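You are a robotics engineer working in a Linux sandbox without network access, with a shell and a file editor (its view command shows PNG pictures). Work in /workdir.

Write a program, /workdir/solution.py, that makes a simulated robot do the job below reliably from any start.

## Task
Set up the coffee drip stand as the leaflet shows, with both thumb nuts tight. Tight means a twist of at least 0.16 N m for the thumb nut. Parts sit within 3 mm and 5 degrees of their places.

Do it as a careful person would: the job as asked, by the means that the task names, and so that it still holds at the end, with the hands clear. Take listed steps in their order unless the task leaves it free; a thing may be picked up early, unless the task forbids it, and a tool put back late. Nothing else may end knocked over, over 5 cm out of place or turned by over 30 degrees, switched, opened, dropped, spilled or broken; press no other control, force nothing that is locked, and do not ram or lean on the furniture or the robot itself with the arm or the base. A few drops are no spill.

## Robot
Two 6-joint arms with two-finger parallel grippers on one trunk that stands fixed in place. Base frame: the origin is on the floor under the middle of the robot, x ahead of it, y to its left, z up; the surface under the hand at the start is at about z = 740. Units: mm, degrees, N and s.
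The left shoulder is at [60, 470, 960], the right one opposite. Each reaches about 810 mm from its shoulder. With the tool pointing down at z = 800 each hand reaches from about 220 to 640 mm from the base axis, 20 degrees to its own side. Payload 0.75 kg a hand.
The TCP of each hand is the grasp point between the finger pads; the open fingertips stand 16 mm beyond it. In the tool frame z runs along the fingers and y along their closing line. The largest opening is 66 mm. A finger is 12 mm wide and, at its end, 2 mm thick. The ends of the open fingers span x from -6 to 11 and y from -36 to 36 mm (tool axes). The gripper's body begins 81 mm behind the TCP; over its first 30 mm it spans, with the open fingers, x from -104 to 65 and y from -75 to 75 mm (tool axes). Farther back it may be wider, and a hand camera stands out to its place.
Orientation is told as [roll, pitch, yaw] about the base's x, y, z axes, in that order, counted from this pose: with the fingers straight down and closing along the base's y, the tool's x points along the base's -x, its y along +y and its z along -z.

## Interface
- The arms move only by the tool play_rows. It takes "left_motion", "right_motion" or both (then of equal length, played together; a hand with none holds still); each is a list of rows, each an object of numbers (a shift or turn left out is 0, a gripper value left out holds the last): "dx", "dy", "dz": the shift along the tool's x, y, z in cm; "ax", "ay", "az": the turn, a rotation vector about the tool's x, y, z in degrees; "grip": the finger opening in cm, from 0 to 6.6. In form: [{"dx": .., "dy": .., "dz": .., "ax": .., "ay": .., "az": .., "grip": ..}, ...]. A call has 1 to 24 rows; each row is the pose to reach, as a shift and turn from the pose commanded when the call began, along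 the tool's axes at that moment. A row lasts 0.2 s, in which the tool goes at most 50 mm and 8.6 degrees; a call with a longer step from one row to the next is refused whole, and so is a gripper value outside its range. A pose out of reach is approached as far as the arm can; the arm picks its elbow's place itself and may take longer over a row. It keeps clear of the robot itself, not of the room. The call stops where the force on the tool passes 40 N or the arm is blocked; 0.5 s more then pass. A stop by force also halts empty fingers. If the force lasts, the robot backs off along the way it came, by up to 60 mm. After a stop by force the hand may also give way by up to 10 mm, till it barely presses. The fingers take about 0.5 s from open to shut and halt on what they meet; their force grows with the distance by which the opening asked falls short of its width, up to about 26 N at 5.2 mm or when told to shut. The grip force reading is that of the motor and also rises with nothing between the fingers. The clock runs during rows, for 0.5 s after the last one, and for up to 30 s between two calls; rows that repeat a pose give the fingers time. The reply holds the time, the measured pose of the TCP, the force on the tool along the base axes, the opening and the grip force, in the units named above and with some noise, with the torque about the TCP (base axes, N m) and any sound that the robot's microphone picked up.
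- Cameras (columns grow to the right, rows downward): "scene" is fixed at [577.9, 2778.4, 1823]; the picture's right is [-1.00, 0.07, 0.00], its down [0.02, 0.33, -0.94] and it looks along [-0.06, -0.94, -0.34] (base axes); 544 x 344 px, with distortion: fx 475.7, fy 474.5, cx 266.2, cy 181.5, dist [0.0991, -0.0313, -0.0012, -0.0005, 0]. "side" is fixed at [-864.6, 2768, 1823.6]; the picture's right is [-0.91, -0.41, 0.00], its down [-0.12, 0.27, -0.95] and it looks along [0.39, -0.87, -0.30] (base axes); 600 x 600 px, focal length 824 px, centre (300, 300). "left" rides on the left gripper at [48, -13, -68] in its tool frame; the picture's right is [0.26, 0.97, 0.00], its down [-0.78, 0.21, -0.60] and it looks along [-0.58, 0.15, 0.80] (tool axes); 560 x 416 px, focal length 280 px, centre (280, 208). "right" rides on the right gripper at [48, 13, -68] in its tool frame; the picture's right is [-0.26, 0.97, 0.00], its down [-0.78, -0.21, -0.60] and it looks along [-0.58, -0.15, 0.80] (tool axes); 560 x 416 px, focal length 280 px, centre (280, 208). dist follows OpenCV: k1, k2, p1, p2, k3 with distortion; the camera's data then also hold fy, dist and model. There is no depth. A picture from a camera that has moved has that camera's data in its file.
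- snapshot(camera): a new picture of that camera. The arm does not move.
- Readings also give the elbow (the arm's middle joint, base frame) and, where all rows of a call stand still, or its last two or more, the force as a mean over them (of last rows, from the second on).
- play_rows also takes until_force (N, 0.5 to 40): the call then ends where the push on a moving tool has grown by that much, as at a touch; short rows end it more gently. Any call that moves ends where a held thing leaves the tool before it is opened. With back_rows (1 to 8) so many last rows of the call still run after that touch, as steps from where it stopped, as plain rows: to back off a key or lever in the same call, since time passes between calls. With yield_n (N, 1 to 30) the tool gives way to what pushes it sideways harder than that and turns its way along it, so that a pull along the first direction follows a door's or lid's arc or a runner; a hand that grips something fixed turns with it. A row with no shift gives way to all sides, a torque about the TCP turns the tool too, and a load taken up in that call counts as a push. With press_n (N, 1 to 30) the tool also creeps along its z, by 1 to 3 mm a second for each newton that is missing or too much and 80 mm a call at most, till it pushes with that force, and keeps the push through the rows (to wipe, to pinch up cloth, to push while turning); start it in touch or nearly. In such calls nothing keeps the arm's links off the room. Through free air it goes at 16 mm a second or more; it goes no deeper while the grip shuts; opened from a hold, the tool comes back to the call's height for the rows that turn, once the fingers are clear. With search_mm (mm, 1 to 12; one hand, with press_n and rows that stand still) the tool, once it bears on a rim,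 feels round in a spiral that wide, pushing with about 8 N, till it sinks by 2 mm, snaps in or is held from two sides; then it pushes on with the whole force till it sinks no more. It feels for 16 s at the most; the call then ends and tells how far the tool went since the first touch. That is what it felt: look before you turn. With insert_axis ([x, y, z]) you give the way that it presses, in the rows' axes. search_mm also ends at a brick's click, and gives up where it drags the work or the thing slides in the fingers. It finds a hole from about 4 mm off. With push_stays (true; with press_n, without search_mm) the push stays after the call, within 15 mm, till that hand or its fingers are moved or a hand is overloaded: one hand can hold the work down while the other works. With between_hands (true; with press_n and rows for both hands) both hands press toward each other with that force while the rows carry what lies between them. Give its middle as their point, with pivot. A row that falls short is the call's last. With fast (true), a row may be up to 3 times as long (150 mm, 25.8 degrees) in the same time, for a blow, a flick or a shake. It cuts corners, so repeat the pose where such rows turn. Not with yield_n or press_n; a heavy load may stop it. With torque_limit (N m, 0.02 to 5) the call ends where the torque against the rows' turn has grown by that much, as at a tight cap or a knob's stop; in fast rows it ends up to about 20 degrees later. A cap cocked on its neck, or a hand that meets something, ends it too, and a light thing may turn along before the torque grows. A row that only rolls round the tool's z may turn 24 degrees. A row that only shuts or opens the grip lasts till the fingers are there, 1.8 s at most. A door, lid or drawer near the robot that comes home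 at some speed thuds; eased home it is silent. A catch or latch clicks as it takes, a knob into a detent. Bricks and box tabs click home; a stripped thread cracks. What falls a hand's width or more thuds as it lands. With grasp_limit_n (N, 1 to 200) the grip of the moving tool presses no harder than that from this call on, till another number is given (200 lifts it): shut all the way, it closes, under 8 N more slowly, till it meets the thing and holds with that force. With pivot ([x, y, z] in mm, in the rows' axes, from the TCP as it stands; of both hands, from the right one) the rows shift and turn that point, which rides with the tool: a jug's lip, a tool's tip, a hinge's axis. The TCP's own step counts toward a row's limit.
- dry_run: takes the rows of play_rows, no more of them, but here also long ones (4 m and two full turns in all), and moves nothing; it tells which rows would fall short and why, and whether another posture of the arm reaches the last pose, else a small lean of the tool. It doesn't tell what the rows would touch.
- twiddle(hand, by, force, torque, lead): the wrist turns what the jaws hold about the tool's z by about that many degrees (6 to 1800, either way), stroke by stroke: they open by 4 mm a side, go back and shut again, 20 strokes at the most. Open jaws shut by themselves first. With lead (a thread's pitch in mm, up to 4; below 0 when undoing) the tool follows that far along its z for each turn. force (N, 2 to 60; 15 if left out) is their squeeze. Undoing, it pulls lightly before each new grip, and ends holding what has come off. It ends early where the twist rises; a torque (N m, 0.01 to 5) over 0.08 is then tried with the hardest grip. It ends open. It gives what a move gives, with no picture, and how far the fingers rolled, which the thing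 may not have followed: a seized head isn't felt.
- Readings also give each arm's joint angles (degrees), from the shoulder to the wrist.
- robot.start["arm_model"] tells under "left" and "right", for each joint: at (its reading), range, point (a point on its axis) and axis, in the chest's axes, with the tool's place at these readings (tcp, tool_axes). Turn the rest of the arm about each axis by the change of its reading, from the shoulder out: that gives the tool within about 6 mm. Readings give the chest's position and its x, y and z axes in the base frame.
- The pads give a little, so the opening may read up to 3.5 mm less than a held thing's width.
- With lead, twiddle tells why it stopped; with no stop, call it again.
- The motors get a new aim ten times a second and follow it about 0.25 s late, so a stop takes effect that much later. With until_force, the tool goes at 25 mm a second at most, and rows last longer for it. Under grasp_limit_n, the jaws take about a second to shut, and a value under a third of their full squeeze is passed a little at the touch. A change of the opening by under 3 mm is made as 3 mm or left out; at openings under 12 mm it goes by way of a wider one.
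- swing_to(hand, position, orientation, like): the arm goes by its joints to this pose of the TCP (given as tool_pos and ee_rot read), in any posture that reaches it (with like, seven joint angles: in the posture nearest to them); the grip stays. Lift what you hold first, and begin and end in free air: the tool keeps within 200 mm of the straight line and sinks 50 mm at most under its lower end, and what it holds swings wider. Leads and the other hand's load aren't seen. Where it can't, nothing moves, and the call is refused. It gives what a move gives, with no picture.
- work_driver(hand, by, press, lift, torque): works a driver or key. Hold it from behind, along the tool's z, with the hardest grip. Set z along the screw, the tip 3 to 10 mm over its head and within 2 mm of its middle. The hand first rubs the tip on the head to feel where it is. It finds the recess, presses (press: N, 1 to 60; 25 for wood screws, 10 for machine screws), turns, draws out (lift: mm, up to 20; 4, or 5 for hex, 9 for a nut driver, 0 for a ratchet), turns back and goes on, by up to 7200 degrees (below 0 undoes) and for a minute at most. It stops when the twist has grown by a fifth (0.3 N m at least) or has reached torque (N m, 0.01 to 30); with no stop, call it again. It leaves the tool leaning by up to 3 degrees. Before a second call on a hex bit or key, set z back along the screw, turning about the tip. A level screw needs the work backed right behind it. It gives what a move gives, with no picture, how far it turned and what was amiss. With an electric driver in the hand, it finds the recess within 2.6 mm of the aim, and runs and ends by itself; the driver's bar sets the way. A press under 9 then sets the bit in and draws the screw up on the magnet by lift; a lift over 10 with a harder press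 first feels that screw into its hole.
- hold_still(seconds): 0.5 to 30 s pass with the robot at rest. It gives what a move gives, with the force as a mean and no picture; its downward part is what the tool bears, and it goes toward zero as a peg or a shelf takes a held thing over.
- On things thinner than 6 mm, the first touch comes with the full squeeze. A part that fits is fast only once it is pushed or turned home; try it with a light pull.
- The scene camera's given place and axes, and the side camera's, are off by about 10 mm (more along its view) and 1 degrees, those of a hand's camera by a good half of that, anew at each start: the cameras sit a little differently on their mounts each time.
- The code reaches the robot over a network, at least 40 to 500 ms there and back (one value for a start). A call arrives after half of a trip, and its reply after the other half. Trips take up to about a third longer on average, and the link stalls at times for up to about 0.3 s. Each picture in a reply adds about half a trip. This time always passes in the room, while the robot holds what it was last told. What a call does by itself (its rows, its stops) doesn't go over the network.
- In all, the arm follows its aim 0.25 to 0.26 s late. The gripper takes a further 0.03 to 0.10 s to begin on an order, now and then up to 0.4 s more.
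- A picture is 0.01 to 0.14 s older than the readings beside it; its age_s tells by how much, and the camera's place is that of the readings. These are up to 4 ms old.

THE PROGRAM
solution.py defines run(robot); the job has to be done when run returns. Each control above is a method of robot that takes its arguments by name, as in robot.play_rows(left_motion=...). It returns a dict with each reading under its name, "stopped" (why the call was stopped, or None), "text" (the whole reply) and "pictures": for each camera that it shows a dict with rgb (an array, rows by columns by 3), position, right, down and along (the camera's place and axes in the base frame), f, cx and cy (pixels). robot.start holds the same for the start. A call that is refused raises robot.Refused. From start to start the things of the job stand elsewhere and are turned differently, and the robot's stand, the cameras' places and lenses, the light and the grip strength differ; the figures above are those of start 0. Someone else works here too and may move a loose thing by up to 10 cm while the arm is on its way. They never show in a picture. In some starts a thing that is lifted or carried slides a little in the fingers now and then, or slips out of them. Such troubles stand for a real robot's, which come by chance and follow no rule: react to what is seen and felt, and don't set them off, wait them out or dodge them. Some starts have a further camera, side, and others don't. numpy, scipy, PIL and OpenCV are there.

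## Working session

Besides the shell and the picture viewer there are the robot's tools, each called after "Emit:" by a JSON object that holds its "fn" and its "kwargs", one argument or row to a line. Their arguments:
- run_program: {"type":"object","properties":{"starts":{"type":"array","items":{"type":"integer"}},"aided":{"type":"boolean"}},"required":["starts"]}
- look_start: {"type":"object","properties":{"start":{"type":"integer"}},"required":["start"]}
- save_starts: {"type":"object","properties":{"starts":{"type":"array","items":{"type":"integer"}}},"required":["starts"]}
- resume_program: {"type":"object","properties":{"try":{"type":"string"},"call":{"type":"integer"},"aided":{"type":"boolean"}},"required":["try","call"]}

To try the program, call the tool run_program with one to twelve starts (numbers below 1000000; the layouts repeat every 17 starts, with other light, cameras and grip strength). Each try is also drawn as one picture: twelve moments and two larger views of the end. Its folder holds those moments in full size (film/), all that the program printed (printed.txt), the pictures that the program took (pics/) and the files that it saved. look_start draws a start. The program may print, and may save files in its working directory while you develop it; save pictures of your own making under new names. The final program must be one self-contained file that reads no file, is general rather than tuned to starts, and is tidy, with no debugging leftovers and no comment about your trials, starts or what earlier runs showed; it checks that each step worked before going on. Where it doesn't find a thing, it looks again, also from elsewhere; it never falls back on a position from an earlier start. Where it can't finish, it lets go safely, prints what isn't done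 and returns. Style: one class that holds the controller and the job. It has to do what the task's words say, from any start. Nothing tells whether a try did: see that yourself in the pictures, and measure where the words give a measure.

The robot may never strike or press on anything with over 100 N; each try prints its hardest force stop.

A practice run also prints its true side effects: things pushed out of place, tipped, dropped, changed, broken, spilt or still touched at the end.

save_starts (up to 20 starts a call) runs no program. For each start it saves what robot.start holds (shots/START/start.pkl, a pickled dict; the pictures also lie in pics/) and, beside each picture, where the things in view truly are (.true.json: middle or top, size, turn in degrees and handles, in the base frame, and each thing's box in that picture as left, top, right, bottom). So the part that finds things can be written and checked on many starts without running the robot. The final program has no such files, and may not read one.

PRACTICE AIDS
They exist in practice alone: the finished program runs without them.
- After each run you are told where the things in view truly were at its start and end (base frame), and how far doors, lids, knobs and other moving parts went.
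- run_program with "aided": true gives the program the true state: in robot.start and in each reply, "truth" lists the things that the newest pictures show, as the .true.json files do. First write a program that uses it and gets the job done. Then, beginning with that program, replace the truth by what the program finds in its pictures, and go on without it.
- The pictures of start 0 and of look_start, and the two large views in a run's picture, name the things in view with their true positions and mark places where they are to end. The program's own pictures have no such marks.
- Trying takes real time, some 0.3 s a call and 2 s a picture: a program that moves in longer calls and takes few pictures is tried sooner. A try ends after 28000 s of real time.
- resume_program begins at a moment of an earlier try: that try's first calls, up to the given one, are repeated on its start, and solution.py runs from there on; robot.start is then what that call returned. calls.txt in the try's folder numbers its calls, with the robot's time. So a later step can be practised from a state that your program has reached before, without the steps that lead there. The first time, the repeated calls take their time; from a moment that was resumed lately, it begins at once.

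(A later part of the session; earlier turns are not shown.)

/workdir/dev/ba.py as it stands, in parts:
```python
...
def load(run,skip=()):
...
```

```bash
cd /workdir/dev; cat kin0.py vis0.py shapes0.py
```

```text
def rx(a): c,s=np.cos(a),np.sin(a); return np.array([[1,0,0],[0,c,-s],[0,s,c]])
def ry(a): c,s=np.cos(a),np.sin(a); return np.array([[c,0,s],[0,1,0],[-s,0,c]])
def rz(a): c,s=np.cos(a),np.sin(a); return np.array([[c,-s,0],[s,c,0],[0,0,1]])
SG={'left':-1.,'right':1.}
UP=np.array([59.55,0,300.]); FORE=300.; HAND=199.8
B=np.array([[1,0,0],[0,1,0],[0,0,1.]])
def fk(h,q,full=False):
    s=SG[h]; S=np.array([60,-470*s,960.])
    R1=rz(s*q[0]); R2=R1@ry(q[1]); E=S+R2@UP; R3=R2@ry(q[2]); W=E+R3[:,2]*FORE
    R4=R3@rz(s*q[3]); R5=R4@ry(q[4]); R6=R5@rz(s*q[5]); P=W+R6[:,2]*HAND
    if not full: return P,R6
    ax=np.array([[0,0,s],R1[:,1],R1[:,1],s*R3[:,2],R4[:,1],s*R5[:,2]]); pt=np.array([S,S,E,W,W,W])
    return P,R6,ax,pt
def ik(h,P,R):
    s=SG[h]; S=np.array([60,-470*s,960.]); W=np.asarray(P,float)-R[:,2]*HAND-S
    a=np.arctan2(W[1],W[0]); r=np.hypot(W[0],W[1]); d=np.hypot(r,W[2]); L=np.linalg.norm(UP); o=np.arctan2(UP[0],UP[2])
    c=(d*d-L*L-FORE**2)/(2*L*FORE)
    if c>np.cos(np.radians(6)): return None
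    b=np.arccos(c); q2=np.arctan2(r,W[2])-np.arctan2(FORE*np.sin(b),L+FORE*np.cos(b))-o; q3=b+o
    M=(rz(a)@ry(q2+q3)).T@R
    return np.array([s*a,q2,q3,s*np.arctan2(M[1,2],M[0,2]),np.arccos(np.clip(M[2,2],-1,1)),s*np.arctan2(M[2,1],-M[2,0])])
def jq(rep,h): return np.radians(np.delete(rep[h+'_joint angles'],2))
def pose(p=(0,0,0),R=None):
    T=np.eye(4); T[:3,3]=p
    if R is not None: T[:3,:3]=R
    return T
def inv(T):
    return pose(-T[:3,:3].T@T[:3,3],T[:3,:3].T)
def rotvec(v): return cv2.Rodrigues(np.asarray(v,float))[0]
def rotlog(R): return Rot.from_matrix(R).as_rotvec()
def nudge(T,v): return pose(T[:3,3]+v[:3],rotvec(v[3:])@T[:3,:3])
def delta(A,B): return np.r_[A[:3,3]-B[:3,3],rotlog(A[:3,:3]@B[:3,:3].T)]
def carry(T,X): return X@T[:3,:3].T+T[:3,3]
def unit(v): return v/(np.linalg.norm(v,axis=-1,keepdims=True)+1e-12)
GROUND,WOOD,BLACK,STEEL,TEAL,DEEP,BRASS,RED,GREY,BROWN,SHADE,SLOT,SHINY=range(13)
COL=np.array([[.96,.93,.86],[.88,.66,.46],[.2,.2,.2],[.55,.55,.55],[.35,.55,.52],[.05,.22,.22],[.7,.46,.08],[.7,.17,.1],[.58,.58,.58],[.38,.2,.11],[.42,.3,.18],[.15,.15,.15],[.75,.73,.68]])
class Shape:
    def __init__(s,blocks=(),lathes=(),holes=(),counts=None):
        s.blocks=np.array(blocks,float).reshape(-1,7); s.holes=holes
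        s.cones=np.array([(x,y,*a[:2],*b) for x,y,pr in lathes for a,b in zip(pr,pr[1:])],float).reshape(-1,7)
        P,D=[],[]; s.counts=[]; it=iter(counts or [])
        def num(n): n=next(it,int(n)); s.counts.append(n); return n
        for b in s.blocks:
            for k in range(3):
                i,j=(k+1)%3,(k+2)%3; L=b[2*k+1]-b[2*k]; n=num(L/3.)
                if n==0: continue
                for u in b[2*i:2*i+2]:
                    for v in b[2*j:2*j+2]:
                        X=np.empty((n,3)); X[:,k]=b[2*k]+L*(np.arange(n)+.5)/n; X[:,i]=u; X[:,j]=v
                        P.append(X); D.append(np.tile(np.eye(3)[k],(n,1)))
        for x,y,pr in lathes:
            for r,z,*_ in pr:
                if r<=0: continue
                n=num(max(16,2*np.pi*r/2.5)); a=2*np.pi*np.arange(n)/n
                P.append(np.c_[x+r*np.cos(a),y+r*np.sin(a),np.full(n,z)]); D.append(np.c_[-np.sin(a),np.cos(a),np.zeros(n)])
        s.P,s.D=np.concatenate(P),np.concatenate(D)
        s.sil=[num(abs(c[5]-c[3])/2.) for c in s.cones]
        s.mid=(s.P.min(0)+s.P.max(0))/2; s.radius=np.linalg.norm(s.P-s.mid,axis=1).max()+1
    def outline(s,eye):
        P,D=[s.P],[s.D]
        for (x,y,r0,z0,r1,z1,_),n in zip(s.cones,s.sil):
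            if n==0: continue
            ex,ey=eye[0]-x,eye[1]-y
            c=(r0+(r1-r0)*(eye[2]-z0)/(z1-z0))/(np.hypot(ex,ey)+1e-9)
            f=(np.arange(n)+.5)[:,None]/n
            for a in np.arctan2(ey,ex)+np.array([-1,1])*np.arccos(np.clip(c,-1,1)):
                A=np.array([x+r0*np.cos(a),y+r0*np.sin(a),z0]); B=np.array([x+r1*np.cos(a),y+r1*np.sin(a),z1])
                P.append(A+(B-A)*f); D.append(np.tile(unit(B-A),(n,1)))
        return np.concatenate(P),np.concatenate(D)
    def cast(s,o,d):
        ts,ms=[],[]
        with np.errstate(all='ignore'):
            if len(s.blocks):
                near,far=-np.inf,np.inf
                for k in range(3):
                    w=1/d[:,k,None]; a=(s.blocks[:,2*k]-o[k])*w; b=(s.blocks[:,2*k+1]-o[k])*w
                    near=np.maximum(near,np.minimum(a,b)); far=np.minimum(far,np.maximum(a,b))
                ok=(near<far)&(near>0)
                for x,y,r in s.holes: ok&=np.hypot(o[0]+near*d[:,:1]-x,o[1]+near*d[:,1:2]-y)>r
                ts.append(np.where(ok,near,np.inf)); ms.append(s.blocks[:,6])
            if len(s.cones):
                x,y,r0,z0,r1,z1,m=s.cones.T; flat=z0==z1
                ox,oy=o[0]-x,o[1]-y; dx,dy,dz=d[:,:1],d[:,1:2],d[:,2:]
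                k=(r1-r0)/np.where(flat,1,z1-z0); r=r0+k*(o[2]-z0)
                A=dx*dx+dy*dy-(k*dz)**2; B=ox*dx+oy*dy-r*k*dz; root=np.sqrt(B*B-A*(ox*ox+oy*oy-r*r))
                for sign in(-1,1):
                    t=np.where(flat,(z0-o[2])/dz,(sign*root-B)/A); z=o[2]+t*dz; rho=np.hypot(ox+t*dx,oy+t*dy)
                    ok=np.where(flat,(rho-r0)*(rho-r1)<=0,(z-z0)*(z-z1)<=0)&(t>0)
                    ts.append(np.where(ok,t,np.inf)); ms.append(m)
        t=np.concatenate(ts,1); i=t.argmin(1)
        return t[np.arange(len(t)),i],np.concatenate(ms)[i].astype(int)
def trace(bodies,eye,rays):
    t=np.full(len(rays),np.inf); m=np.zeros(len(rays),int); who=np.full(len(rays),-1)
    for k,(sh,T) in enumerate(bodies):
        c=carry(T,sh.mid)-eye; al=rays@c
        i=np.flatnonzero(c@c-al*al<sh.radius**2)
        if not len(i): continue
        tt,mm=sh.cast(carry(inv(T),eye),rays[i]@T[:3,:3]); b=tt<t[i]; i=i[b]
        t[i],m[i],who[i]=tt[b],mm[b],k
    return t,m,who
F=279.8; CEN=np.array([279.5,207.5])
def project(C,X):
    c=(X-C[:3,3])@C[:3,:3]
    return F*c[...,:2]/np.maximum(c[...,2:],1)+CEN,c[...,2]
def rays_of(C,u): return unit(np.c_[(u-CEN)/F,np.ones(len(u))])@C[:3,:3].T
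def sample(im,u):
    u=u.astype(np.float32)
    return cv2.remap(im,u[...,0],u[...,1],cv2.INTER_LINEAR,borderMode=cv2.BORDER_REPLICATE)
def visible(C,free,bodies,k,gap=1.0):
    sh,T=bodies[k]; eye=C[:3,3]
    P,D=sh.outline(carry(inv(T),eye)); X=carry(T,P); u,z=project(C,X)
    i=np.flatnonzero((z>15)&(u[:,0]>4)&(u[:,0]<555)&(u[:,1]>4)&(u[:,1]<411))
    i=i[free[u[i,1].astype(int),u[i,0].astype(int)]]
    X,u=X[i],u[i]; tg=project(C,X+D[i]@T[:3,:3].T)[0]-u; n=unit(tg)[:,::-1]*[1,-1]
    dist=np.linalg.norm(X-eye,axis=1)
    t,m,who=trace(bodies,eye,rays_of(C,np.r_[u-gap*n,u+gap*n])); t,m,who=(a.reshape(2,-1) for a in(t,m,who))
    t0,_,_=trace(bodies,eye,unit(X-eye)*1.0)
    ok=(m[0]!=m[1])&(who==k).any(0)&(t0>dist-1.5)
    return i[ok],P[i[ok]],n[ok],m[:,ok].T,np.minimum(1,np.linalg.norm(tg[ok],axis=1)*.8)
def match(im,u,n,m,reach):
    s=np.arange(-np.ceil(reach)-2,np.ceil(reach)+2.1,.5)
    pr=sample(im,u[:,None]+n[:,None]*s[:,None]); g=(pr[:,3:]-pr[:,:-3])/1.5; s=s[:-3]+.75
    d=COL[m[:,1]]-COL[m[:,0]]; r=np.einsum('nsc,nc->ns',g,unit(d))
    loose=((m==STEEL)|(m==SHINY)).any(1)&(np.linalg.norm(d,axis=1)<.62)&~(m==SLOT).any(1)
    r[loose]=np.abs(r[loose])
    a,b,c=r[:,:-2],r[:,1:-1],r[:,2:]; s=s[1:-1]
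    sc=np.where((b>=a)&(b>c)&(b>.02),np.minimum(b,.25)*np.exp(-.5*(s/reach*1.3)**2),0); j=sc.argmax(1); i=np.arange(len(j))
    a,b,c=a[i,j],b[i,j],c[i,j]
    off=s[j]+.25*(a-c)/np.minimum(a-2*b+c,-1e-6)
    return off,np.where(sc[i,j]>0,np.clip(b/.12,0,1),0)
def prepare(rgb):
    im=cv2.GaussianBlur(rgb.astype(np.float32),(0,0),.6)
    px=im[::4,::4].reshape(-1,3); L=px.sum(1); br=px[L>np.percentile(L,75)]
    return im/np.median(br,0).astype(np.float32)*np.float32(COL[GROUND])
DIM=dict(bx=60,by=150,bz=14,fx=49,fy=102,ft=3,fz=4,sy=126,so=12.5,si=8.5,sz=22,
 rx=29,ry=148,rh=21,rhy=45,rs=3.6,rsy=126,rm=6,
 px=45,py=98,pt=2,pz=18,
 gx=41,gy=94,gz=14,gr=26,gry=45,grt=2,grz=3,gtx=14,gty=2,gtz=36,
 kr0=23,kr1=29,kt=2.5,kz=75,
 cr=28,ct=2,cs=20,csz=12,cz=58,cb=14,
 dr=24,dz=2.5,dk=6,dkz=23,ds=2.5,dtop=38,
 lr=29,lz0=6,lz1=8,lr2=24,lz2=11,lk=8,lp=24,ltop=26,
 nr=13.6,nz=5,nc=7,nh=3,ntop=15,
 pw=8,ph=130,pr=3,ptop=154,ho=12.5,hz=18,
 br=9,bz0=32,btop=78,bs=5,bh=10,bhz=22)
def box(x,y,z0,z1,m,cx=0,cy=0): return (cx-x,cx+x,cy-y,cy+y,z0,z1,m)
def walls(x,y,t,z0,z1,m,cx=0,cy=0):
    return [(cx-x,cx-x+t,cy-y,cy+y,z0,z1,m),(cx+x-t,cx+x,cy-y,cy+y,z0,z1,m),(cx-x+t,cx+x-t,cy-y,cy-y+t,z0,z1,m),(cx-x+t,cx+x-t,cy+y-t,cy+y,z0,z1,m)]
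def spec(name,D):
    d=type('d',(),D)
    if name=='base': return dict(blocks=[box(d.bx,d.by,0,d.bz,WOOD)]+walls(d.fx,d.fy,d.ft,d.bz,d.bz+d.fz,BLACK)+sum((walls(d.so,d.so,d.so-d.si,d.bz,d.bz+d.sz,BLACK,0,s*d.sy) for s in(-1,1)),[]))
    if name=='bridge':
        H=[(0,0,d.rm)]+[(0,s*y,r) for s in(-1,1) for y,r in((d.rhy,d.rh),(d.rsy,d.rs))]
        return dict(blocks=[box(d.rx,d.ry,0,12,WOOD)],holes=H,lathes=[(x,y,[(r,0),(r,12,SHADE if r>10 else SLOT)]) for x,y,r in H])
    if name=='pan': return dict(blocks=[box(d.px-d.pt,d.py-d.pt,0,2,BLACK)]+walls(d.px,d.py,d.pt,0,d.pz,BLACK))
    if name=='grid': return dict(blocks=[box(d.gx,d.gy,d.gz-2,d.gz,STEEL),box(d.gtx,d.gty,d.gz,d.gtz,GREY)],lathes=[(0,s*d.gry,[(d.gr,d.gz),(d.gr,d.gz+d.grz,SHINY),(d.gr-d.grt,d.gz+d.grz,SHINY),(d.gr-d.grt,d.gz,SHINY)]) for s in(-1,1)])
    if name=='beaker': return dict(lathes=[(0,0,[(0,0),(d.kr0,0,TEAL),(d.kr1,d.kz,TEAL),(d.kr1-d.kt,d.kz,TEAL),(d.kr0-d.kt,4,DEEP),(0,4,DEEP)])])
    if name=='cup': return dict(lathes=[(0,0,[(0,0),(d.cs,0,SHINY),(d.cs,d.csz,SHINY),(d.cr,d.csz,SHINY),(d.cr,d.cz,SHINY),(d.cr-d.ct,d.cz,SHINY),(d.cr-d.ct,d.cb,STEEL),(0,d.cb,STEEL)])])
    if name=='disc': return dict(lathes=[(0,0,[(0,0),(d.dr,0,STEEL),(d.dr,d.dz,STEEL),(d.ds,d.dz,STEEL),(d.ds,d.dkz,STEEL),(d.dk,d.dkz,RED),(d.dk,d.dtop,RED),(0,d.dtop,RED)])])
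    if name=='lid': return dict(lathes=[(0,0,[(0,0),(d.lp,0,BLACK),(d.lp,d.lz0,BLACK),(d.lr,d.lz0,BLACK),(d.lr,d.lz1,BLACK),(d.lr2,d.lz2,BLACK),(d.lk,d.lz2,BLACK),(d.lk,d.ltop-2,WOOD),(d.lk-2,d.ltop,WOOD),(0,d.ltop,WOOD)])])
    if name=='nut': return dict(lathes=[(0,0,[(d.nh,0),(d.nc,0,BRASS),(d.nc,d.nz,BRASS),(d.nr,d.nz,BRASS),(d.nr,d.ntop,BRASS),(d.nh,d.ntop,BRASS),(d.nh,0,SLOT)])])
    if name=='post': return dict(blocks=[box(d.pw,d.pw,0,d.ph,BLACK)]+walls(d.ho,d.ho,d.ho-9,0,d.hz,GREY),lathes=[(0,0,[(d.pr,d.ph),(d.pr,d.ptop,STEEL),(0,d.ptop,STEEL)])])
    if name=='brush': return dict(lathes=[(0,0,[(d.bh,0),(d.bh,d.bhz,GREY),(d.bs,d.bhz,GREY),(d.bs,d.bz0,BRASS),(d.br,d.bz0,BROWN),(d.br,d.btop-3,BROWN),(d.br-3,d.btop,BROWN),(0,d.btop,BROWN)])])
KIND={'drip pan':'pan','drip grid':'grid','stand bridge':'bridge','coffee brush':'brush','coffee beaker':'beaker','filter cup':'cup','press disc':'disc','filter lid':'lid','stand post':'post','thumb nut':'nut'}
```

```bash
cd /workdir/dev; cat exlib.py tools.py fing.py ba.py kfit.py; cat ex4.py; ls ../start0/pics ../shots/0 ../shots/0/pics
```

```text
import numpy as np, pickle, time, json
from scipy.spatial.transform import Rotation as Rot
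R0=np.diag([-1.,1,-1])
def rpy(r,p,y): return Rot.from_euler('xyz',[r,p,y],degrees=True).as_matrix()@R0
class Ex:
    def __init__(s,robot):
        s.r=robot; s.last=robot.start; s.log=[]
        s.cmd={h:(np.array(robot.start[h+'_tool_pos'],float),rpy(*robot.start[h+'_ee_rot'])) for h in('left','right')}
        s.rec('start',robot.start)
    def rec(s,tag,rep):
        s.last=rep
        s.log.append((tag,{h:(s.cmd[h][0].copy(),s.cmd[h][1].copy()) for h in s.cmd},rep))
    def rows(s,h,p,R,step=40,ang=7,n=None):
        p0,Rc=s.cmd[h]
        d=Rc.T@(np.array(p,float)-p0); rv=Rot.from_matrix(Rc.T@R).as_rotvec(degrees=True)
        n=n or max(1,int(np.ceil(max(np.linalg.norm(d)/step,np.linalg.norm(rv)/ang))))
        return [dict(zip(('dx','dy','dz','ax','ay','az'),map(float,np.r_[d/10,rv]*(i+1)/n))) for i in range(n)]
    def move(s,h,p,R=None,grip=None,hold=2,step=40,ang=7,**kw):
        R=s.cmd[h][1] if R is None else R
        rows=s.rows(h,p,R,step,ang)
        if len(rows)>24-hold:
            p0,Rc=s.cmd[h]
            s.move(h,(p0+np.array(p))/2,Rc@Rot.from_rotvec(Rot.from_matrix(Rc.T@R).as_rotvec()/2).as_matrix(),grip,0,step,ang,**kw)
            return s.move(h,p,R,grip,hold,step,ang,**kw)
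        rows+=[dict(rows[-1]) for _ in range(hold)]
        if grip is not None:
            for r in rows:r['grip']=grip/10
        rep=s.r.play_rows(**{h+'_motion':rows},**kw)
        s.cmd[h]=(np.array(p,float),R)
        s.rec('move '+h,rep)
        if 0: print(h,'cmd',np.round(p,1),'got',rep[h+'_tool_pos'],rep[h+'_ee_rot'],'F',rep[h+'_ft_force'],'w',rep[h+'_width'],rep['stopped'],'t',rep['t'])
        return rep
    def snap(s,h):
        rep=s.r.snapshot(camera=h); s.rec('snap '+h,rep); return rep
    def save(s,name='log.pkl'):
        pickle.dump(s.log,open(name,'wb'))
import cv2,glob,os,sys
from PIL import Image
np.set_printoptions(precision=2,suppress=True,linewidth=200)
def shots(run):
    L=pickle.load(open(f'/workdir/runs/{run}/log.pkl','rb')); out=[]; last=None; qprev={}
    for tag,cmd,rep in L:
        if tag.startswith('snap'):
            h=tag.split()[1]; p=rep['pictures'][h]
            out.append(dict(h=h,rgb=p['rgb'],C=np.array(p['position']),Rc=np.array([p['right'],p['down'],p['along']]).T,f=p['f'],P=np.array(last[h+'_tool_pos']),R=rpy(*last[h+'_ee_rot']),q=jq(last,h),w=last[h+'_width'],truth=rep.get('truth'),cmd=cmd[h],rep=last))
        else: last=rep
    return out
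def proj(X,C,Rc,f=279.8):
    c=(np.asarray(X,float)-C)@Rc
    return np.stack([f*c[...,0]/c[...,2]+279.5,f*c[...,1]/c[...,2]+207.5],-1)
def sheet(ims,cols,name='v/a.png',rot=True):
    H,W=ims[0].shape[:2]; rows=(len(ims)+cols-1)//cols
    S=np.zeros((H*rows,W*cols,3),np.uint8)
    for k,im in enumerate(ims): S[k//cols*H:k//cols*H+H,k%cols*W:k%cols*W+W]=im[::-1,::-1] if rot else im
    Image.fromarray(S).save('/workdir/'+name)
exec(open('/workdir/dev/ba.py').read()); exec(open('/workdir/dev/kfit.py').read())
G=[]
for s in range(17):
    d=pickle.load(open(f'/workdir/shots/{s}/start.pkl','rb'))
    for h in('left','right'):
        p=d['pictures'][h]; T0=pose(p['position'],Rot.from_matrix(np.array([p['right'],p['down'],p['along']]).T).as_matrix())
        G.append(dict(h=h,s=s,M=inv(pose(d[h+'_tool_pos'],rpy(*d[h+'_ee_rot'])))@T0,pics=[(prepare(p['rgb']),d[h+'_width'])]))
MN={h:pose(np.mean([g['M'][:3,3] for g in G if g['h']==h],0),Rot.from_matrix([g['M'][:3,:3] for g in G if g['h']==h]).mean().as_matrix()) for h in('left','right')}
for h in MN: print(h,MN[h][:3,3].round(2),np.degrees(rotlog(MN[h][:3,:3])).round(3),Rot.from_matrix(MN[h][:3,:3]).as_euler('ZXZ',degrees=True).round(3))
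for s,run in((3,'004_start3'),(15,'004_start15'),(2,'004_start2'),(7,'005_start7')):
    S=shots(run)
    for g in G:
        if g['s']==s:
            V=[x for x in S if x['h']==g['h']]
            g['pics']=[(np.mean([prepare(x['rgb']) for x in V if x['w']>60],0),66.)]+[(prepare(x['rgb']),x['w']) for x in V if x['w']<60]
# zt x0 x1 yi th  ax ay cx cy k
p0=np.array([16,-3,7,0,2.3,.2,.45,.37,.1,1.,0.]); ps=np.array([.01,3,3,.5,.5,.2,.2,.2,.2,.0001,.001])
def lines(p,w):
    zt,x0,x1,yi,th,ax,ay,cx,cy,k,dz=p; y=yi+k*w/2; out=[]; zt=zt+dz*(1-w/66)
    for s in(-1,1):
        t=np.linspace(2,40,26)[:,None]; f=np.linspace(.15,.85,8)[:,None]
        L=[np.array([x1,y+th,zt])+t*[ax,ay,-1]]
        if w>15: L+=[np.array([x1,y,zt])+f*[x0-x1,0,0],np.array([x0,y,zt])+np.linspace(2,62,26)[:,None]*[-cx,cy,-1]]
        for l in L: out.append((l*[1,s,1],s))
    return out
def geo(p,w,M):
    U,N=[],[]
    for l,s in lines(p,w):
        u=project(M,l)[0]; n=unit(u[-1]-u[0])[::-1]*[1,-1]*-s; U.append(u); N.append(np.tile(n,(len(u),1)))
        if len(l)==26 and l[-1,0]>l[0,0]: N[-1]=-N[-1]
    return np.concatenate(U),np.concatenate(N)
p=p0.copy()
for g in G: g['x']=np.zeros(6)
ms=np.r_[[4.5]*3,[.007]*3]
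for g in G:
    im,w=g["pics"][0]; im=cv2.GaussianBlur(im,(0,0),1.5).mean(2); best=[]
    for x in np.stack(np.meshgrid(*[np.arange(-12,12.1,1.5)]*3),-1).reshape(-1,3):
        u,nn=geo(p,w,pose(MN[g["h"]][:3,3]+x,MN[g["h"]][:3,:3])); u,nn=u[::3,None],nn[::3,None]; best.append((np.clip(sample(im,u+2*nn)-sample(im,u-2*nn),-.1,.25).sum(),*x))
    g["x"][:3]=max(best)[1:]
for reach in(8,6,4,3,2,2):
    n=len(p)+6*len(G); rows=[]
    for gi,g in enumerate(G):
        for im,w in g['pics']:
            M=nudge(MN[g['h']],g['x']); u,nn=geo(p,w,M)
            off,q=match(im,u,nn,np.tile([GROUND,BLACK],(len(u),1))[:,::-1],reach)
            ins=(u[:,0]>4)&(u[:,0]<555)&(u[:,1]<411)
            J=np.zeros((len(u),n))
            for j in range(len(p)): J[:,j]=((geo(p+np.eye(len(p))[j]*1e-3,w,M)[0]-u)*nn).sum(1)/1e-3
            for j in range(6): J[:,len(p)+6*gi+j]=((geo(p,w,nudge(MN[g['h']],g['x']+np.eye(6)[j]*1e-4))[0]-u)*nn).sum(1)/1e-4
            rows.append((J,off,q*ins))
    J,off,q=map(np.concatenate,zip(*rows)); sig=np.r_[ps,np.tile(ms,len(G))]; cur=np.r_[p-p0,np.concatenate([g['x'] for g in G])]; x=np.zeros(n)
    for it in range(5):
        e=off-J@x; w=q/(1+(e/max(.5,reach/(1+it)))**2)**2
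        x=np.linalg.solve(J.T@(J*w[:,None])+np.diag(sig**-2.),J.T@(w*off)-cur/sig**2)
    p+=x[:len(p)]
    for gi,g in enumerate(G): g['x']+=x[len(p)+6*gi:][:6]
    print(reach,np.median(abs(e[q>.5])).round(2),(q>.5).mean().round(2),p.round(3).tolist())
X=np.array([g['x'] for g in G])*np.r_[1,1,1,[57.3]*3]; print('mean',X.mean(0),'sd',X.std(0))
for g in G:
    if g['s'] in(3,15,2): print(g['s'],g['h'],g['x']*np.r_[1,1,1,[57.3]*3])
ims=[]
for g,k in((G[6],0),(G[7],2),(G[7],5),(G[1],0)):
    im,w=g['pics'][k]; im=np.clip(im**.6*255,0,255).astype(np.uint8); u,nn=geo(p,w,nudge(MN[g['h']],g['x']))
    for a,b in zip(u,nn): cv2.line(im,tuple(a.round().astype(int)),tuple((a+4*b).round().astype(int)),(255,0,0))
    ims.append(im[100:])
sheet(ims,2,rot=False)
for f in('exlib','kin0','tools','vis0','shapes0'): exec(open(f'/workdir/dev/{f}.py').read())
import scipy.sparse as sp
def load(run,skip=()):
    S=[s for s in shots(run) if s['w']>60]
    for h in('left','right'):
        mx=np.percentile([cv2.blur(s['rgb'],(3,3)).max(2) for s in S if s['h']==h],85,axis=0)
        m=(mx<.55*np.median(mx[:120])).astype(np.uint8); m[:110]=0
        free=cv2.dilate(cv2.morphologyEx(m,cv2.MORPH_CLOSE,np.ones((41,41),np.uint8)),np.ones((9,9),np.uint8))==0
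        for s in S:
            if s['h']==h: s['free']=free
    for s in S: s['im']=prepare(s['rgb']); s['T0']=pose(s['C'],Rot.from_matrix(s['Rc']).as_matrix()); s['T']=s['T0'].copy()
    tr=S[-1]['truth']; B=[]
    P=[t for t in tr if t['name']=='stand post']; bx=min(t['centre'][0] for t in P)+50; by=P[0]['centre'][1]-400
    B.append(dict(kind='base',T=pose([bx+30,by,748]),sig=[20,20,.1,.001,.001,.001]))
    for t in tr:
        if t['name'] not in KIND or t['tilt']: continue
        k=KIND[t['name']]
        B.append(dict(kind=k,T=pose([*t['centre'][:2],756 if k=='bridge' else 748],rz(np.radians(t['yaw']+90))),sig=[.3,.3,.05,.0005,.0005,.006]))
    for b in B: b['T0']=b['T'].copy()
    return S,B
def coarse(s,bodies,rng=28):
    # search the camera turn that best lines the edges up
    best=None
    U,N,M=[],[],[]
    for k in range(len(bodies)):
        i,P,n,m,w=visible(s['T'],s['free'],bodies,k); U.append(carry(bodies[k][1],P)); N.append(n); M.append(m)
    X,N,M=map(np.concatenate,(U,N,M))
    if len(X)<30: return
    j=np.random.default_rng(0).permutation(len(X))[:400]; X,N,M=X[j],N[j],M[j]
    im=cv2.GaussianBlur(s['im'],(0,0),1.5); d=unit(COL[M[:,1]]-COL[M[:,0]])
    for ro in(-.04,-.02,0,.02,.04):
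      for dz in(-8,0,8):
        C=nudge(s['T'],np.r_[s['T'][:3,2]*dz,s['T'][:3,2]*ro]); u=project(C,X)[0]
        g=np.stack(np.meshgrid(np.arange(-rng,rng+1,2.),np.arange(-rng,rng+1,2.)),-1).reshape(-1,2)
        uu=u[:,None]+g[None]; r=np.einsum('nsc,nc->ns',sample(im,uu+N[:,None])-sample(im,uu-N[:,None]),d)
        sc=np.clip(r,-.1,.15).sum(0); a=sc.argmax()
        if best is None or sc[a]>best[0]: best=(sc[a],C,g[a])
    _,C,g=best; s['T']=nudge(C,np.r_[0,0,0,C[:3,:3]@[g[1]/F*.85,-g[0]/F*.8,0]])
def adjust(sets,dims,reach,D,csig=(8,.05)):
    base={k:Shape(**spec(k,D)) for k in set(b['kind'] for S,B in sets for b in B)}
    pert={}
    for di,dn in enumerate(dims):
        for k in base:
            if str(spec(k,{**D,dn:D[dn]+.05}))!=str(spec(k,D)): pert.setdefault(k,[]).append((di,Shape(**spec(k,{**D,dn:D[dn]+.05}),counts=base[k].counts)))
    n=len(dims)
    for S,B in sets:
        for x in S+B: x['ix']=n; n+=6
    rows=[]
    for S,B in sets:
        bodies=[(base[b['kind']],b['T']) for b in B]
        for s in S:
            C=s['T']; s['pts']=[]; s['H']=np.zeros((6,6))
            for k,b in enumerate(B):
                i,P,nn,m,w=visible(C,s['free'],bodies,k)
                if len(i)<5: continue
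                X=carry(b['T'],P); u,z=project(C,X); off,q=match(s['im'],u,nn,m,reach)
                g=np.c_[nn*F,-((u-CEN)*nn).sum(1)]/z[:,None]@C[:3,:3].T
                J=[-g,-np.cross(X-C[:3,3],g),g,np.cross(X-b['T'][:3,3],g)]; ix=list(range(s['ix'],s['ix']+6))+list(range(b['ix'],b['ix']+6))
                eye=carry(inv(b['T']),C[:3,3])
                for di,sh in pert.get(b['kind'],[]):
                    J.append((((sh.outline(eye)[0][i]-P)/.05)@b['T'][:3,:3].T*g).sum(1)[:,None]); ix.append(di)
                rows.append((ix,np.hstack(J),off,w*q,s,b)); s['pts'].append((u,nn,off,q))
    x=np.zeros(n)
    for it in range(4):
        H=np.zeros((n,n)); r=np.zeros(n); sc=max(.5,reach/(2+it))
        for ix,J,off,w,s,b in rows:
            e=off-J@x[ix]; ww=w/(1+(e/sc)**2)**2/1.0
            H[np.ix_(ix,ix)]+=J.T@(J*ww[:,None]); r[ix]+=J.T@(ww*off)
        for S,B in sets:
            for o in S+B:
                sig=np.array(o.get('sig',[csig[0]]*3+[csig[1]]*3)); i=np.arange(o['ix'],o['ix']+6)
                if 'free' in o: o['H']=H[np.ix_(i,i)].copy()
                H[i,i]+=1/sig**2; r[i]-=delta(o['T'],o['T0'])/sig**2
        i=np.arange(len(dims)); H[i,i]+=1/1.**2
        x=np.linalg.solve(H,r)
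    for S,B in sets:
        for o in S+B: o['T']=nudge(o['T'],x[o['ix']:o['ix']+6])
    for di,dn in enumerate(dims): D[dn]+=x[di]
    e=np.concatenate([(off-J@x[ix])[w>.3] for ix,J,off,w,s,b in rows])
    print('reach',reach,'n',len(e),'mad',np.median(abs(e)).round(3),'in1',(abs(e)<1).mean().round(3))
    return np.sqrt(np.diag(np.linalg.inv(H)))[:len(dims)]
def draw(s,k=2,crop=None):
    im=cv2.resize((255*(s['rgb']/255.)**.75).astype(np.uint8),None,fx=k,fy=k,interpolation=cv2.INTER_CUBIC)
    for u,nn,off,q in s['pts']:
        for a,o,w in zip(u,off,q):
            cv2.circle(im,tuple(int(v) for v in((a+.5)*k-.5)*8),8*1 if k>2 else 5,(0,255,0) if w>0 and abs(o)<1 else (255,0,255),-1,cv2.LINE_AA,3)
    return im
from scipy.optimize import least_squares
def readq(s):
    return s['q'] if ik(s['h'],s['P'],s['R']) is None else ik(s['h'],s['P'],s['R'])
def gravity(h,q):
    P,R,ax,pt=fk(h,q,True)
    m=[(pt[1]+pt[2])/2,(pt[2]+pt[3])/2,pt[4]+R[:,2]*90+R[:,0]*8]; w=[.8,.8,.9]; first=[1,2,5]
    return np.array([sum(wi*np.cross(mi-pt[j],[0,0,-9.81])@ax[j] for mi,wi,f in zip(m,w,first) if j<=f)/1000 for j in range(6)])
def nominal_mount(s): return inv(pose(s['P'],s['R']))@s['T0']
def predict(s,x,M0):
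    h=s['h']; q=s['qq']; g=s['g']
    dq=x[6:12]+np.r_[0,x[12:16]*g[1:5],0]
    A=pose(*fk(h,q+dq))@inv(pose(*fk(h,q)))@s['T0']@inv(M0)
    return A@nudge(M0,x[:6])
def kfit(V):
    M0=nominal_mount(V[0])
    for s in V: s['qq']=readq(s); s['g']=gravity(s['h'],s['qq'])
    sig=np.r_[[4]*3,[.01]*3,[.04]*6,.01,.01,.05,.05]
    def res(x): return np.r_[np.concatenate([delta(s['T'],predict(s,x,M0))/np.r_[[1.5]*3,[.005]*3] for s in V]),x/sig]
    x=least_squares(res,np.zeros(16),loss='soft_l1',x_scale=sig).x
    return x,M0
def run(robot):
    e=Ex(robot); h='right'; out=open('out.txt','w')
    def show(tag,rep):
        q=ik(h,rep[h+'_tool_pos'],rpy(*rep[h+'_ee_rot'])); qc=ik(h,*e.cmd[h])
        print(tag,'t',rep['t'],'cmd',np.round(e.cmd[h][0]-P,1),'got',np.round(rep[h+'_tool_pos']-P,1),'dq',np.round(np.degrees(q-qc),2),'F',rep.get(h+'_mean force'),file=out)
    try:
        P=np.array([500,-120,900.]); R=rz(.6)@rpy(0,-15,0)
        show('go',e.move(h,P,R))
        for i in range(4): show('hold',robot.hold_still(seconds=1.5))
        for z in (-2,-4,-6,-8,-10,-12,-14,-12,-10,-8,-6,-4,-2,0,2,4,6,8): show('z',e.move(h,P+[0,0,z],hold=1))
        for k in range(3):
            e.move(h,P+[[0,0,50],[-40,0,-30],[0,-40,30]][k]); rep=e.move(h,P); show('back',rep)
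            # joint-space dither
            qc=ik(h,P,R); rows=[]
            for a in (1,-.85,.7,-.55,.4,-.25,0,0):
                p,r=fk(h,qc+np.radians([.6,1.5,-1.2,.6,.7,.6])*a); rows+=e.rows(h,p,r,n=1)
            show('dither',robot.play_rows(right_motion=rows))
        e.move(h,P+[0,0,50]); rep=e.move(h,P)
        for i in range(6):
            rep=e.move(h,e.cmd[h][0]+P-rep[h+'_tool_pos'],R@rpy(*rep[h+'_ee_rot']).T@e.cmd[h][1],hold=1); show('iter',rep)
    finally: e.save()
../shots/0:
pics
start.pkl

../shots/0/pics:
000_left.json
000_left.png
000_left.true.json
000_right.json
000_right.png
000_right.true.json
000_scene.json
000_scene.png
000_scene.true.json
000_side.json
000_side.png
000_side.true.json

../start0/pics:
000_left.json
000_left.png
000_right.json
000_right.png
000_scene.json
000_scene.png
000_side.json
000_side.png
```

View /workdir/start0/pics/000_scene.png

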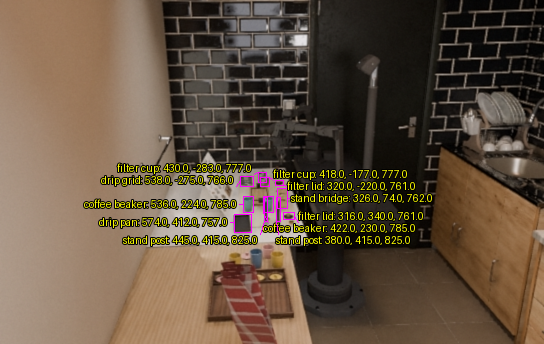

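View /workdir/start0/pics/000_left.png

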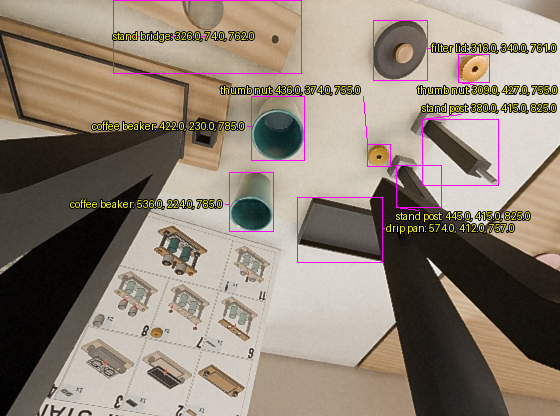

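```bash
cd /workdir; ls runs/006_start2 runs/006_start2/film | head -40; python3 -c "
import json
for s in range(17):
    T={}
    for c in ('left','right','scene','side'):
        try: L=json.load(open(f'shots/{s}/pics/000_{c}.true.json'))
        except: continue
        if isinstance(L,dict): L=L.get('things',L)
        for t in L: T[(t['name'],tuple(t['centre']))]=t
    if s==0: print(list(T.values())[0])
    print(s,' '.join(f\"{n.split()[1]}({c[0]:.0f},{c[1]:.0f},{c[2]:.0f}\"+(f\",t{t['tilt']:.0f}\" if t.get('tilt') else '')+(f\",y{t['yaw']:.0f}\" if n.split()[1] in('pan','grid','bridge') else '')+')' for (n,c),t in sorted(T.items()) if n.split()[1] not in ('post','brush')))
"
```

```text
runs/006_start2:
calls.txt
film
film.png
log.pkl
out.txt
pics
printed.txt
solution.py

runs/006_start2/film:
00_0s.png
01_6s.png
02_12s.png
03_12s.png
04_17s.png
05_23s.png
06_30s.png
07_36s.png
08_43s.png
09_43s.png
10_49s.png
11_52s.png
{'name': 'drip pan', 'centre': [574.0, 412.0, 757.0], 'size': [196.0, 90.0, 18.0], 'yaw': 91.0, 'tilt': 0, 'foot_top_z': [748.0, 766.0], 'box': [179, 347, 229, 373]}
0 beaker(422,230,785) beaker(536,224,785) grid(538,-275,766,y-90) pan(574,412,757,y91) cup(418,-177,777) cup(430,-283,777) lid(316,340,761) lid(320,-220,761) disc(293,-428,764,t15) disc(417,-398,767) bridge(326,74,762,y-96) nut(309,427,755) nut(436,374,755)
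1 beaker(508,239,785) beaker(510,348,785) grid(638,-275,766,y-90) pan(673,364,757,y160) cup(530,-283,777) cup(530,-195,777) lid(372,434,759,t15) lid(440,-275,761) disc(436,-206,767) disc(486,-408,767) bridge(392,31,762,y-90) nut(361,256,749,t11) nut(652,167,755)
2 beaker(382,343,785) beaker(514,199,785) grid(638,-325,766,y-90) pan(632,255,757,y-90) cup(482,-349,777) cup(607,-484,773,t16) lid(376,248,761) lid(482,-441,761) disc(363,-316,766,t19) disc(534,-249,767) bridge(418,-35,762,y-90) nut(360,163,749,t11) nut(419,158,755)
3 beaker(422,230,785) beaker(422,320,785) grid(538,-275,766,y-90) pan(532,305,757,y-90) cup(430,-283,777) cup(430,-195,777) lid(288,-271,761) lid(299,422,761) disc(340,-190,767) disc(383,-404,767) bridge(318,15,762,y-90) nut(282,283,755) nut(305,226,755)
4 beaker(472,130,785) beaker(494,242,785) grid(588,-375,766,y-90) pan(582,205,757,y-90) cup(452,-464,777) cup(480,-295,777) lid(366,-371,761) lid(378,250,761) disc(336,-286,767) disc(546,-524,765,t17) bridge(368,-85,762,y-90) nut(308,303,754,t90) nut(582,356,749,t10)
5 beaker(343,390,785) beaker(556,178,785) grid(645,-381,762,t3,y-176) pan(653,352,756,t4,y-50) cup(480,-333,777) cup(584,-280,777) lid(358,-340,761) lid(378,300,761) disc(322,-251,767) disc(432,-454,767) bridge(355,-53,762,y87) nut(311,315,749,t11) nut(339,174,755)
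6 beaker(443,394,785) beaker(574,195,785) grid(747,-361,762,t3,y-125) pan(682,255,757,y-90) cup(580,-333,777) cup(580,-245,777) lid(456,260,761) lid(490,-325,761) disc(451,-235,767) disc(463,-478,764,t15) bridge(468,-35,762,y-90) nut(413,148,753,t59) nut(501,152,755)
7 beaker(450,289,785) beaker(549,174,785) grid(588,-325,766,y-90) pan(634,381,757,y124) cup(418,-242,777) cup(483,-348,777) lid(340,409,758,t13) lid(390,-325,761) disc(335,-250,767) disc(379,-472,766,t20) bridge(368,-35,762,y-90) nut(321,188,755) nut(363,315,755)
8 beaker(362,415,782,t14) beaker(471,204,785) grid(588,-325,766,y-90) pan(605,306,757,y60) cup(480,-245,777) cup(497,-335,777) lid(348,295,761) lid(352,-351,761) disc(361,-244,767) disc(433,-412,767) bridge(352,-15,762,y-100) nut(311,217,749,t11) nut(404,215,755)
9 beaker(462,267,785) beaker(565,172,785) grid(601,-443,762,t3,y-76) pan(626,329,757,y134) cup(480,-333,777) cup(555,-241,777) lid(340,340,761) lid(458,-444,761) disc(345,-479,764,t14) disc(371,-302,767) bridge(385,-21,762,y85) nut(311,194,749,t11) nut(373,237,755)
10 beaker(455,262,785) beaker(472,180,785) grid(638,-368,766,y114) pan(637,328,757,y-59) cup(480,-333,777) cup(480,-245,777) lid(335,267,761) lid(482,-440,761) disc(345,-243,767) disc(376,-460,767) bridge(368,-35,762,y-90) nut(313,349,751,t47) nut(358,145,755)
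11 beaker(328,183,785) beaker(460,164,785) grid(647,-491,762,t3,y176) pan(638,197,757,y72) cup(480,-345,777) cup(573,-396,777) lid(354,275,761) lid(390,-425,761) disc(313,-344,766,t20) disc(485,-420,767) bridge(368,-135,762,y-90) nut(361,112,755) nut(605,-87,755)
12 beaker(522,230,785) beaker(522,320,785) grid(675,-334,762,t3,y-30) pan(689,324,757,y22) cup(556,-180,777) cup(635,-188,777) lid(413,-257,761) lid(413,226,761) disc(380,-172,767) disc(504,-377,767) bridge(418,15,762,y-90) nut(363,309,752,t49) nut(650,95,755)
13 beaker(352,413,782,t15) beaker(455,215,785) grid(588,-325,766,y-90) pan(626,350,757,y-170) cup(480,-245,777) cup(485,-319,777) lid(378,300,761) lid(390,-325,761) disc(380,-251,767) disc(440,-472,766,t20) bridge(368,-35,762,y-90) nut(357,155,755) nut(445,294,755)
14 beaker(376,290,785) beaker(656,220,782,t17) grid(588,-325,766,y-90) pan(590,387,757,y93) cup(480,-245,777) cup(546,-485,773,t15) lid(356,375,761) lid(395,-345,761) disc(332,-254,767) disc(470,-321,767) bridge(368,-35,762,y-90) nut(328,185,755) nut(581,227,755)
15 beaker(472,180,785) beaker(472,270,785) grid(652,-390,762,t3,y-41) pan(601,320,757,y103) cup(475,-256,777) cup(480,-333,777) lid(368,-330,761) lid(378,300,761) disc(390,-240,767) disc(432,-421,767) bridge(368,-35,762,y-90) nut(314,151,753,t61) nut(383,218,755)
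16 beaker(522,230,785) beaker(556,346,785) grid(686,-359,762,t3,y-90) pan(683,362,757,y-77) cup(545,-270,777) cup(618,-182,777) lid(421,305,761) lid(504,-421,760,t18) board(530,15,755) disc(509,-180,767) bridge(418,15,762,y-90) nut(363,374,751,t46) nut(430,213,755)
```

View /workdir/runs/006_start2/film.png

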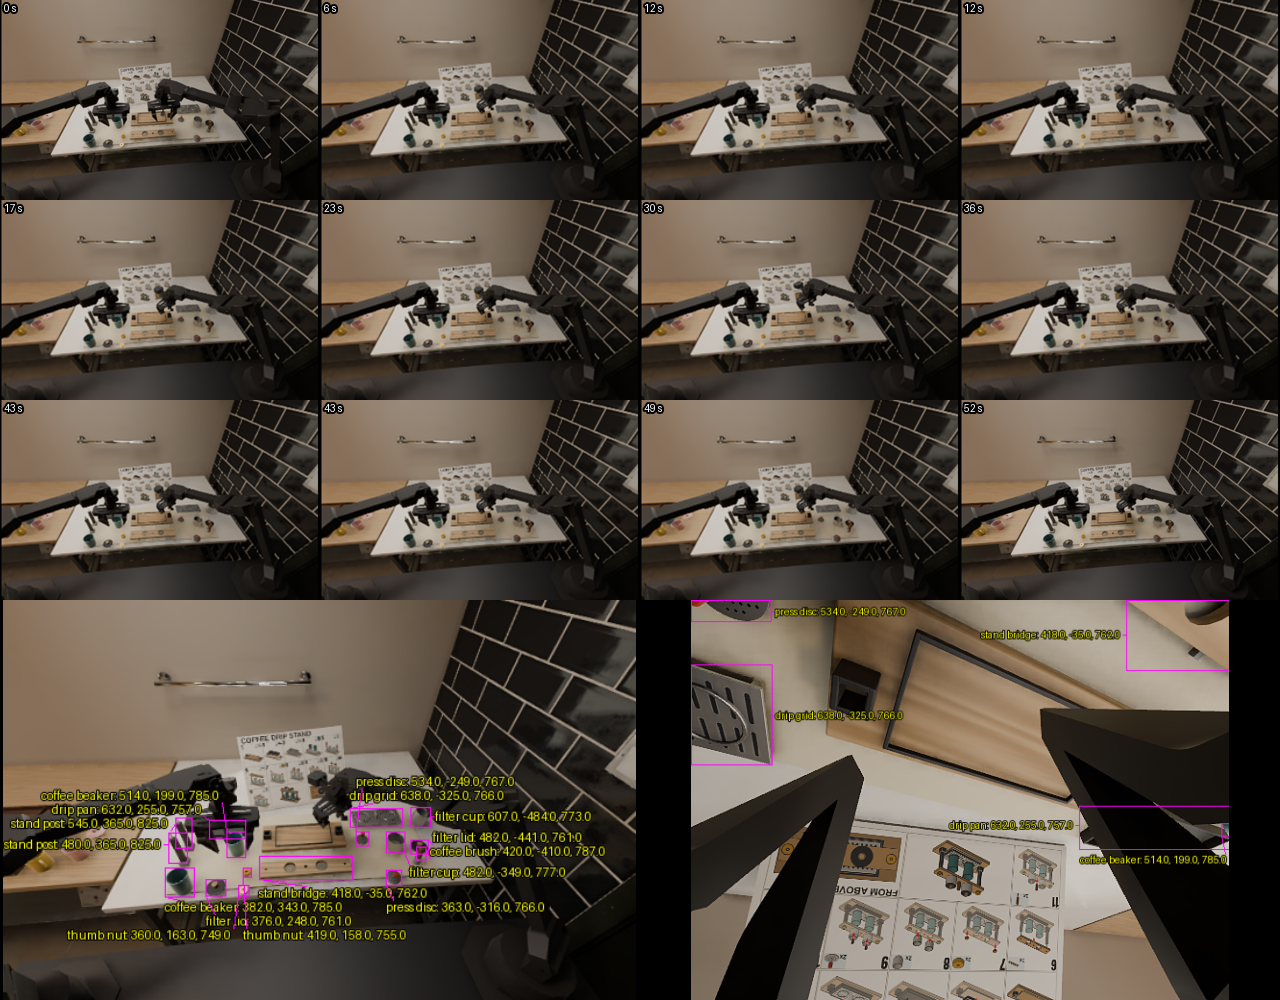

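```bash
cd /workdir; cat runs/006_start2/out.txt | head -60; cat runs/006_start2/calls.txt | head -8; cat runs/006_start2/printed.txt | tail -5
```

```text
go t 2.2 cmd [0. 0. 0.] got [-3.4 -0.9  2.9] dq [ 0.16 -0.64  0.5  -0.04  0.44  0.25] F [-8.27, -6.58, -0.76]
hold t 4.3 cmd [0. 0. 0.] got [-2.6 -0.8  3.5] dq [ 0.12 -0.66  0.46 -0.04  0.31  0.21] F [-7.7, -5.74, -0.04]
hold t 6.4 cmd [0. 0. 0.] got [-2.1 -0.6  3.7] dq [ 0.1  -0.63  0.38 -0.05  0.26  0.2 ] F [-6.42, -5.02, 0.47]
hold t 8.5 cmd [0. 0. 0.] got [-1.6 -0.5  3.5] dq [ 0.08 -0.53  0.23 -0.04  0.3   0.16] F [-6.06, -4.49, 0.3]
hold t 10.6 cmd [0. 0. 0.] got [-1.3 -0.3  3.5] dq [ 0.05 -0.52  0.24  0.04  0.18  0.19] F [-4.91, -4.03, 0.7]
z t 11.5 cmd [ 0.  0. -2.] got [-1.1 -0.1  3.5] dq [ 0.05 -0.64  0.08  0.03  0.36  0.2 ] F None
z t 12.5 cmd [ 0.  0. -4.] got [-1.   0.7  1.8] dq [-0.   -0.49 -0.26  0.41  0.62 -0.05] F None
z t 13.5 cmd [ 0.  0. -6.] got [-0.3  1.2  1.1] dq [ 0.   -0.59 -0.3   0.38  0.45 -0.04] F None
z t 14.5 cmd [ 0.  0. -8.] got [0.5 1.7 0.7] dq [-0.01 -0.62 -0.52  0.36  0.51 -0.05] F None
z t 15.5 cmd [  0.   0. -10.] got [ 0.8  1.9 -1. ] dq [-0.01 -0.57 -0.67  0.37  0.61 -0.05] F None
z t 16.5 cmd [  0.   0. -12.] got [ 0.8  2.  -3.4] dq [-0.   -0.54 -0.64  0.37  0.55 -0.05] F None
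z t 17.5 cmd [  0.   0. -14.] got [ 0.6  1.9 -5.6] dq [ 0.   -0.58 -0.53  0.37  0.48 -0.04] F None
z t 18.5 cmd [  0.   0. -12.] got [ 0.5  1.8 -5.9] dq [ 0.   -0.47 -0.28  0.36  0.11 -0.03] F None
z t 19.5 cmd [  0.   0. -10.] got [ 0.4  1.2 -6.3] dq [-0.05 -0.28 -0.16  0.39  0.01 -0.09] F None
z t 20.5 cmd [ 0.  0. -8.] got [-0.5  0.8 -6.6] dq [-0.03 -0.15  0.    0.41  0.01 -0.08] F None
z t 21.5 cmd [ 0.  0. -6.] got [-1.   0.4 -6.7] dq [-0.04 -0.02  0.16  0.43 -0.07 -0.08] F None
z t 22.4 cmd [ 0.  0. -4.] got [-1.3 -0.2 -6.5] dq [-0.08  0.15  0.16  0.47  0.05 -0.14] F None
z t 23.4 cmd [ 0.  0. -2.] got [-2.  -0.7 -6.3] dq [-0.04  0.21  0.37  0.36 -0.01 -0.04] F None
z t 24.4 cmd [0. 0. 0.] got [-2.1 -0.9 -5.9] dq [-0.05  0.33  0.47  0.37 -0.12 -0.05] F None
z t 25.4 cmd [0. 0. 2.] got [-2.6 -1.3 -5. ] dq [-0.06  0.38  0.55  0.39 -0.06 -0.06] F None
z t 26.4 cmd [0. 0. 4.] got [-2.2 -0.8 -3.5] dq [-0.04  0.54  0.38  0.38 -0.04 -0.04] F None
z t 27.4 cmd [0. 0. 6.] got [-1.9 -0.6 -1.6] dq [-0.05  0.61  0.27  0.38 -0.01 -0.04] F None
z t 28.4 cmd [0. 0. 8.] got [-2.1 -0.8 -1.3] dq [-0.06  0.78  0.28  0.4   0.02 -0.06] F None
back t 31.2 cmd [0. 0. 0.] got [0.6 1.4 5.1] dq [-0.05 -0.22 -0.57  0.4   0.45 -0.09] F [3.59, 2.96, 2.4]
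dither t 33.4 cmd [0. 0. 0.] got [-0.6  1.1 -0.3] dq [-0.03  0.17 -0.28  0.52  0.26 -0.03] F None
back t 36.2 cmd [0. 0. 0.] got [-2.2  0.   3.8] dq [ 0.07 -0.79  0.69  0.24 -0.22  0.11] F [-8.72, -6.68, -0.81]
dither t 38.4 cmd [0. 0. 0.] got [-1.2 -0.5 -1.7] dq [-0.08  0.02  0.26  0.37  0.   -0.18] F None
back t 41.2 cmd [0. 0. 0.] got [-1.  -2.5  2.7] dq [-0.29 -0.54  0.38  0.52  0.32 -0.37] F [-7.7, -6.41, -0.23]
dither t 43.4 cmd [0. 0. 0.] got [-0.1  0.1 -0.7] dq [-0.06  0.16 -0.18  0.25  0.2  -0.11] F None
iter t 47.2 cmd [-0.7 -1.1 -6.6] got [-1.1 -0.3 -0.9] dq [-0.03 -0.64  0.1   0.38  0.02 -0.08] F None
iter t 48.2 cmd [ 0.4 -0.8 -5.7] got [-1.3 -0.3 -2.2] dq [-0.04 -0.65  0.5   0.61 -0.2  -0.12] F None
iter t 49.2 cmd [ 1.7 -0.5 -3.5] got [ 0.1 -0.6  0. ] dq [-0.06 -0.64  0.47  0.51 -0.07 -0.12] F None
iter t 50.2 cmd [ 1.6  0.1 -3.5] got [ 0.3 -0.5  0.2] dq [-0.1  -0.59  0.33  0.43  0.13 -0.13] F None
iter t 51.2 cmd [ 1.3  0.6 -3.7] got [1.2 0.3 0.2] dq [-0.15 -0.5   0.17  0.43 -0.   -0.21] F None
iter t 52.2 cmd [ 0.1  0.3 -3.9] got [0.9 0.1 0. ] dq [-0.16 -0.4   0.01  0.32 -0.03 -0.19] F None
1 2.2 s play_rows
2 4.3 s hold_still
3 6.4 s hold_still
4 8.5 s hold_still
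5 10.6 s hold_still
6 11.5 s play_rows
7 12.5 s play_rows
8 13.5 s play_rows
```

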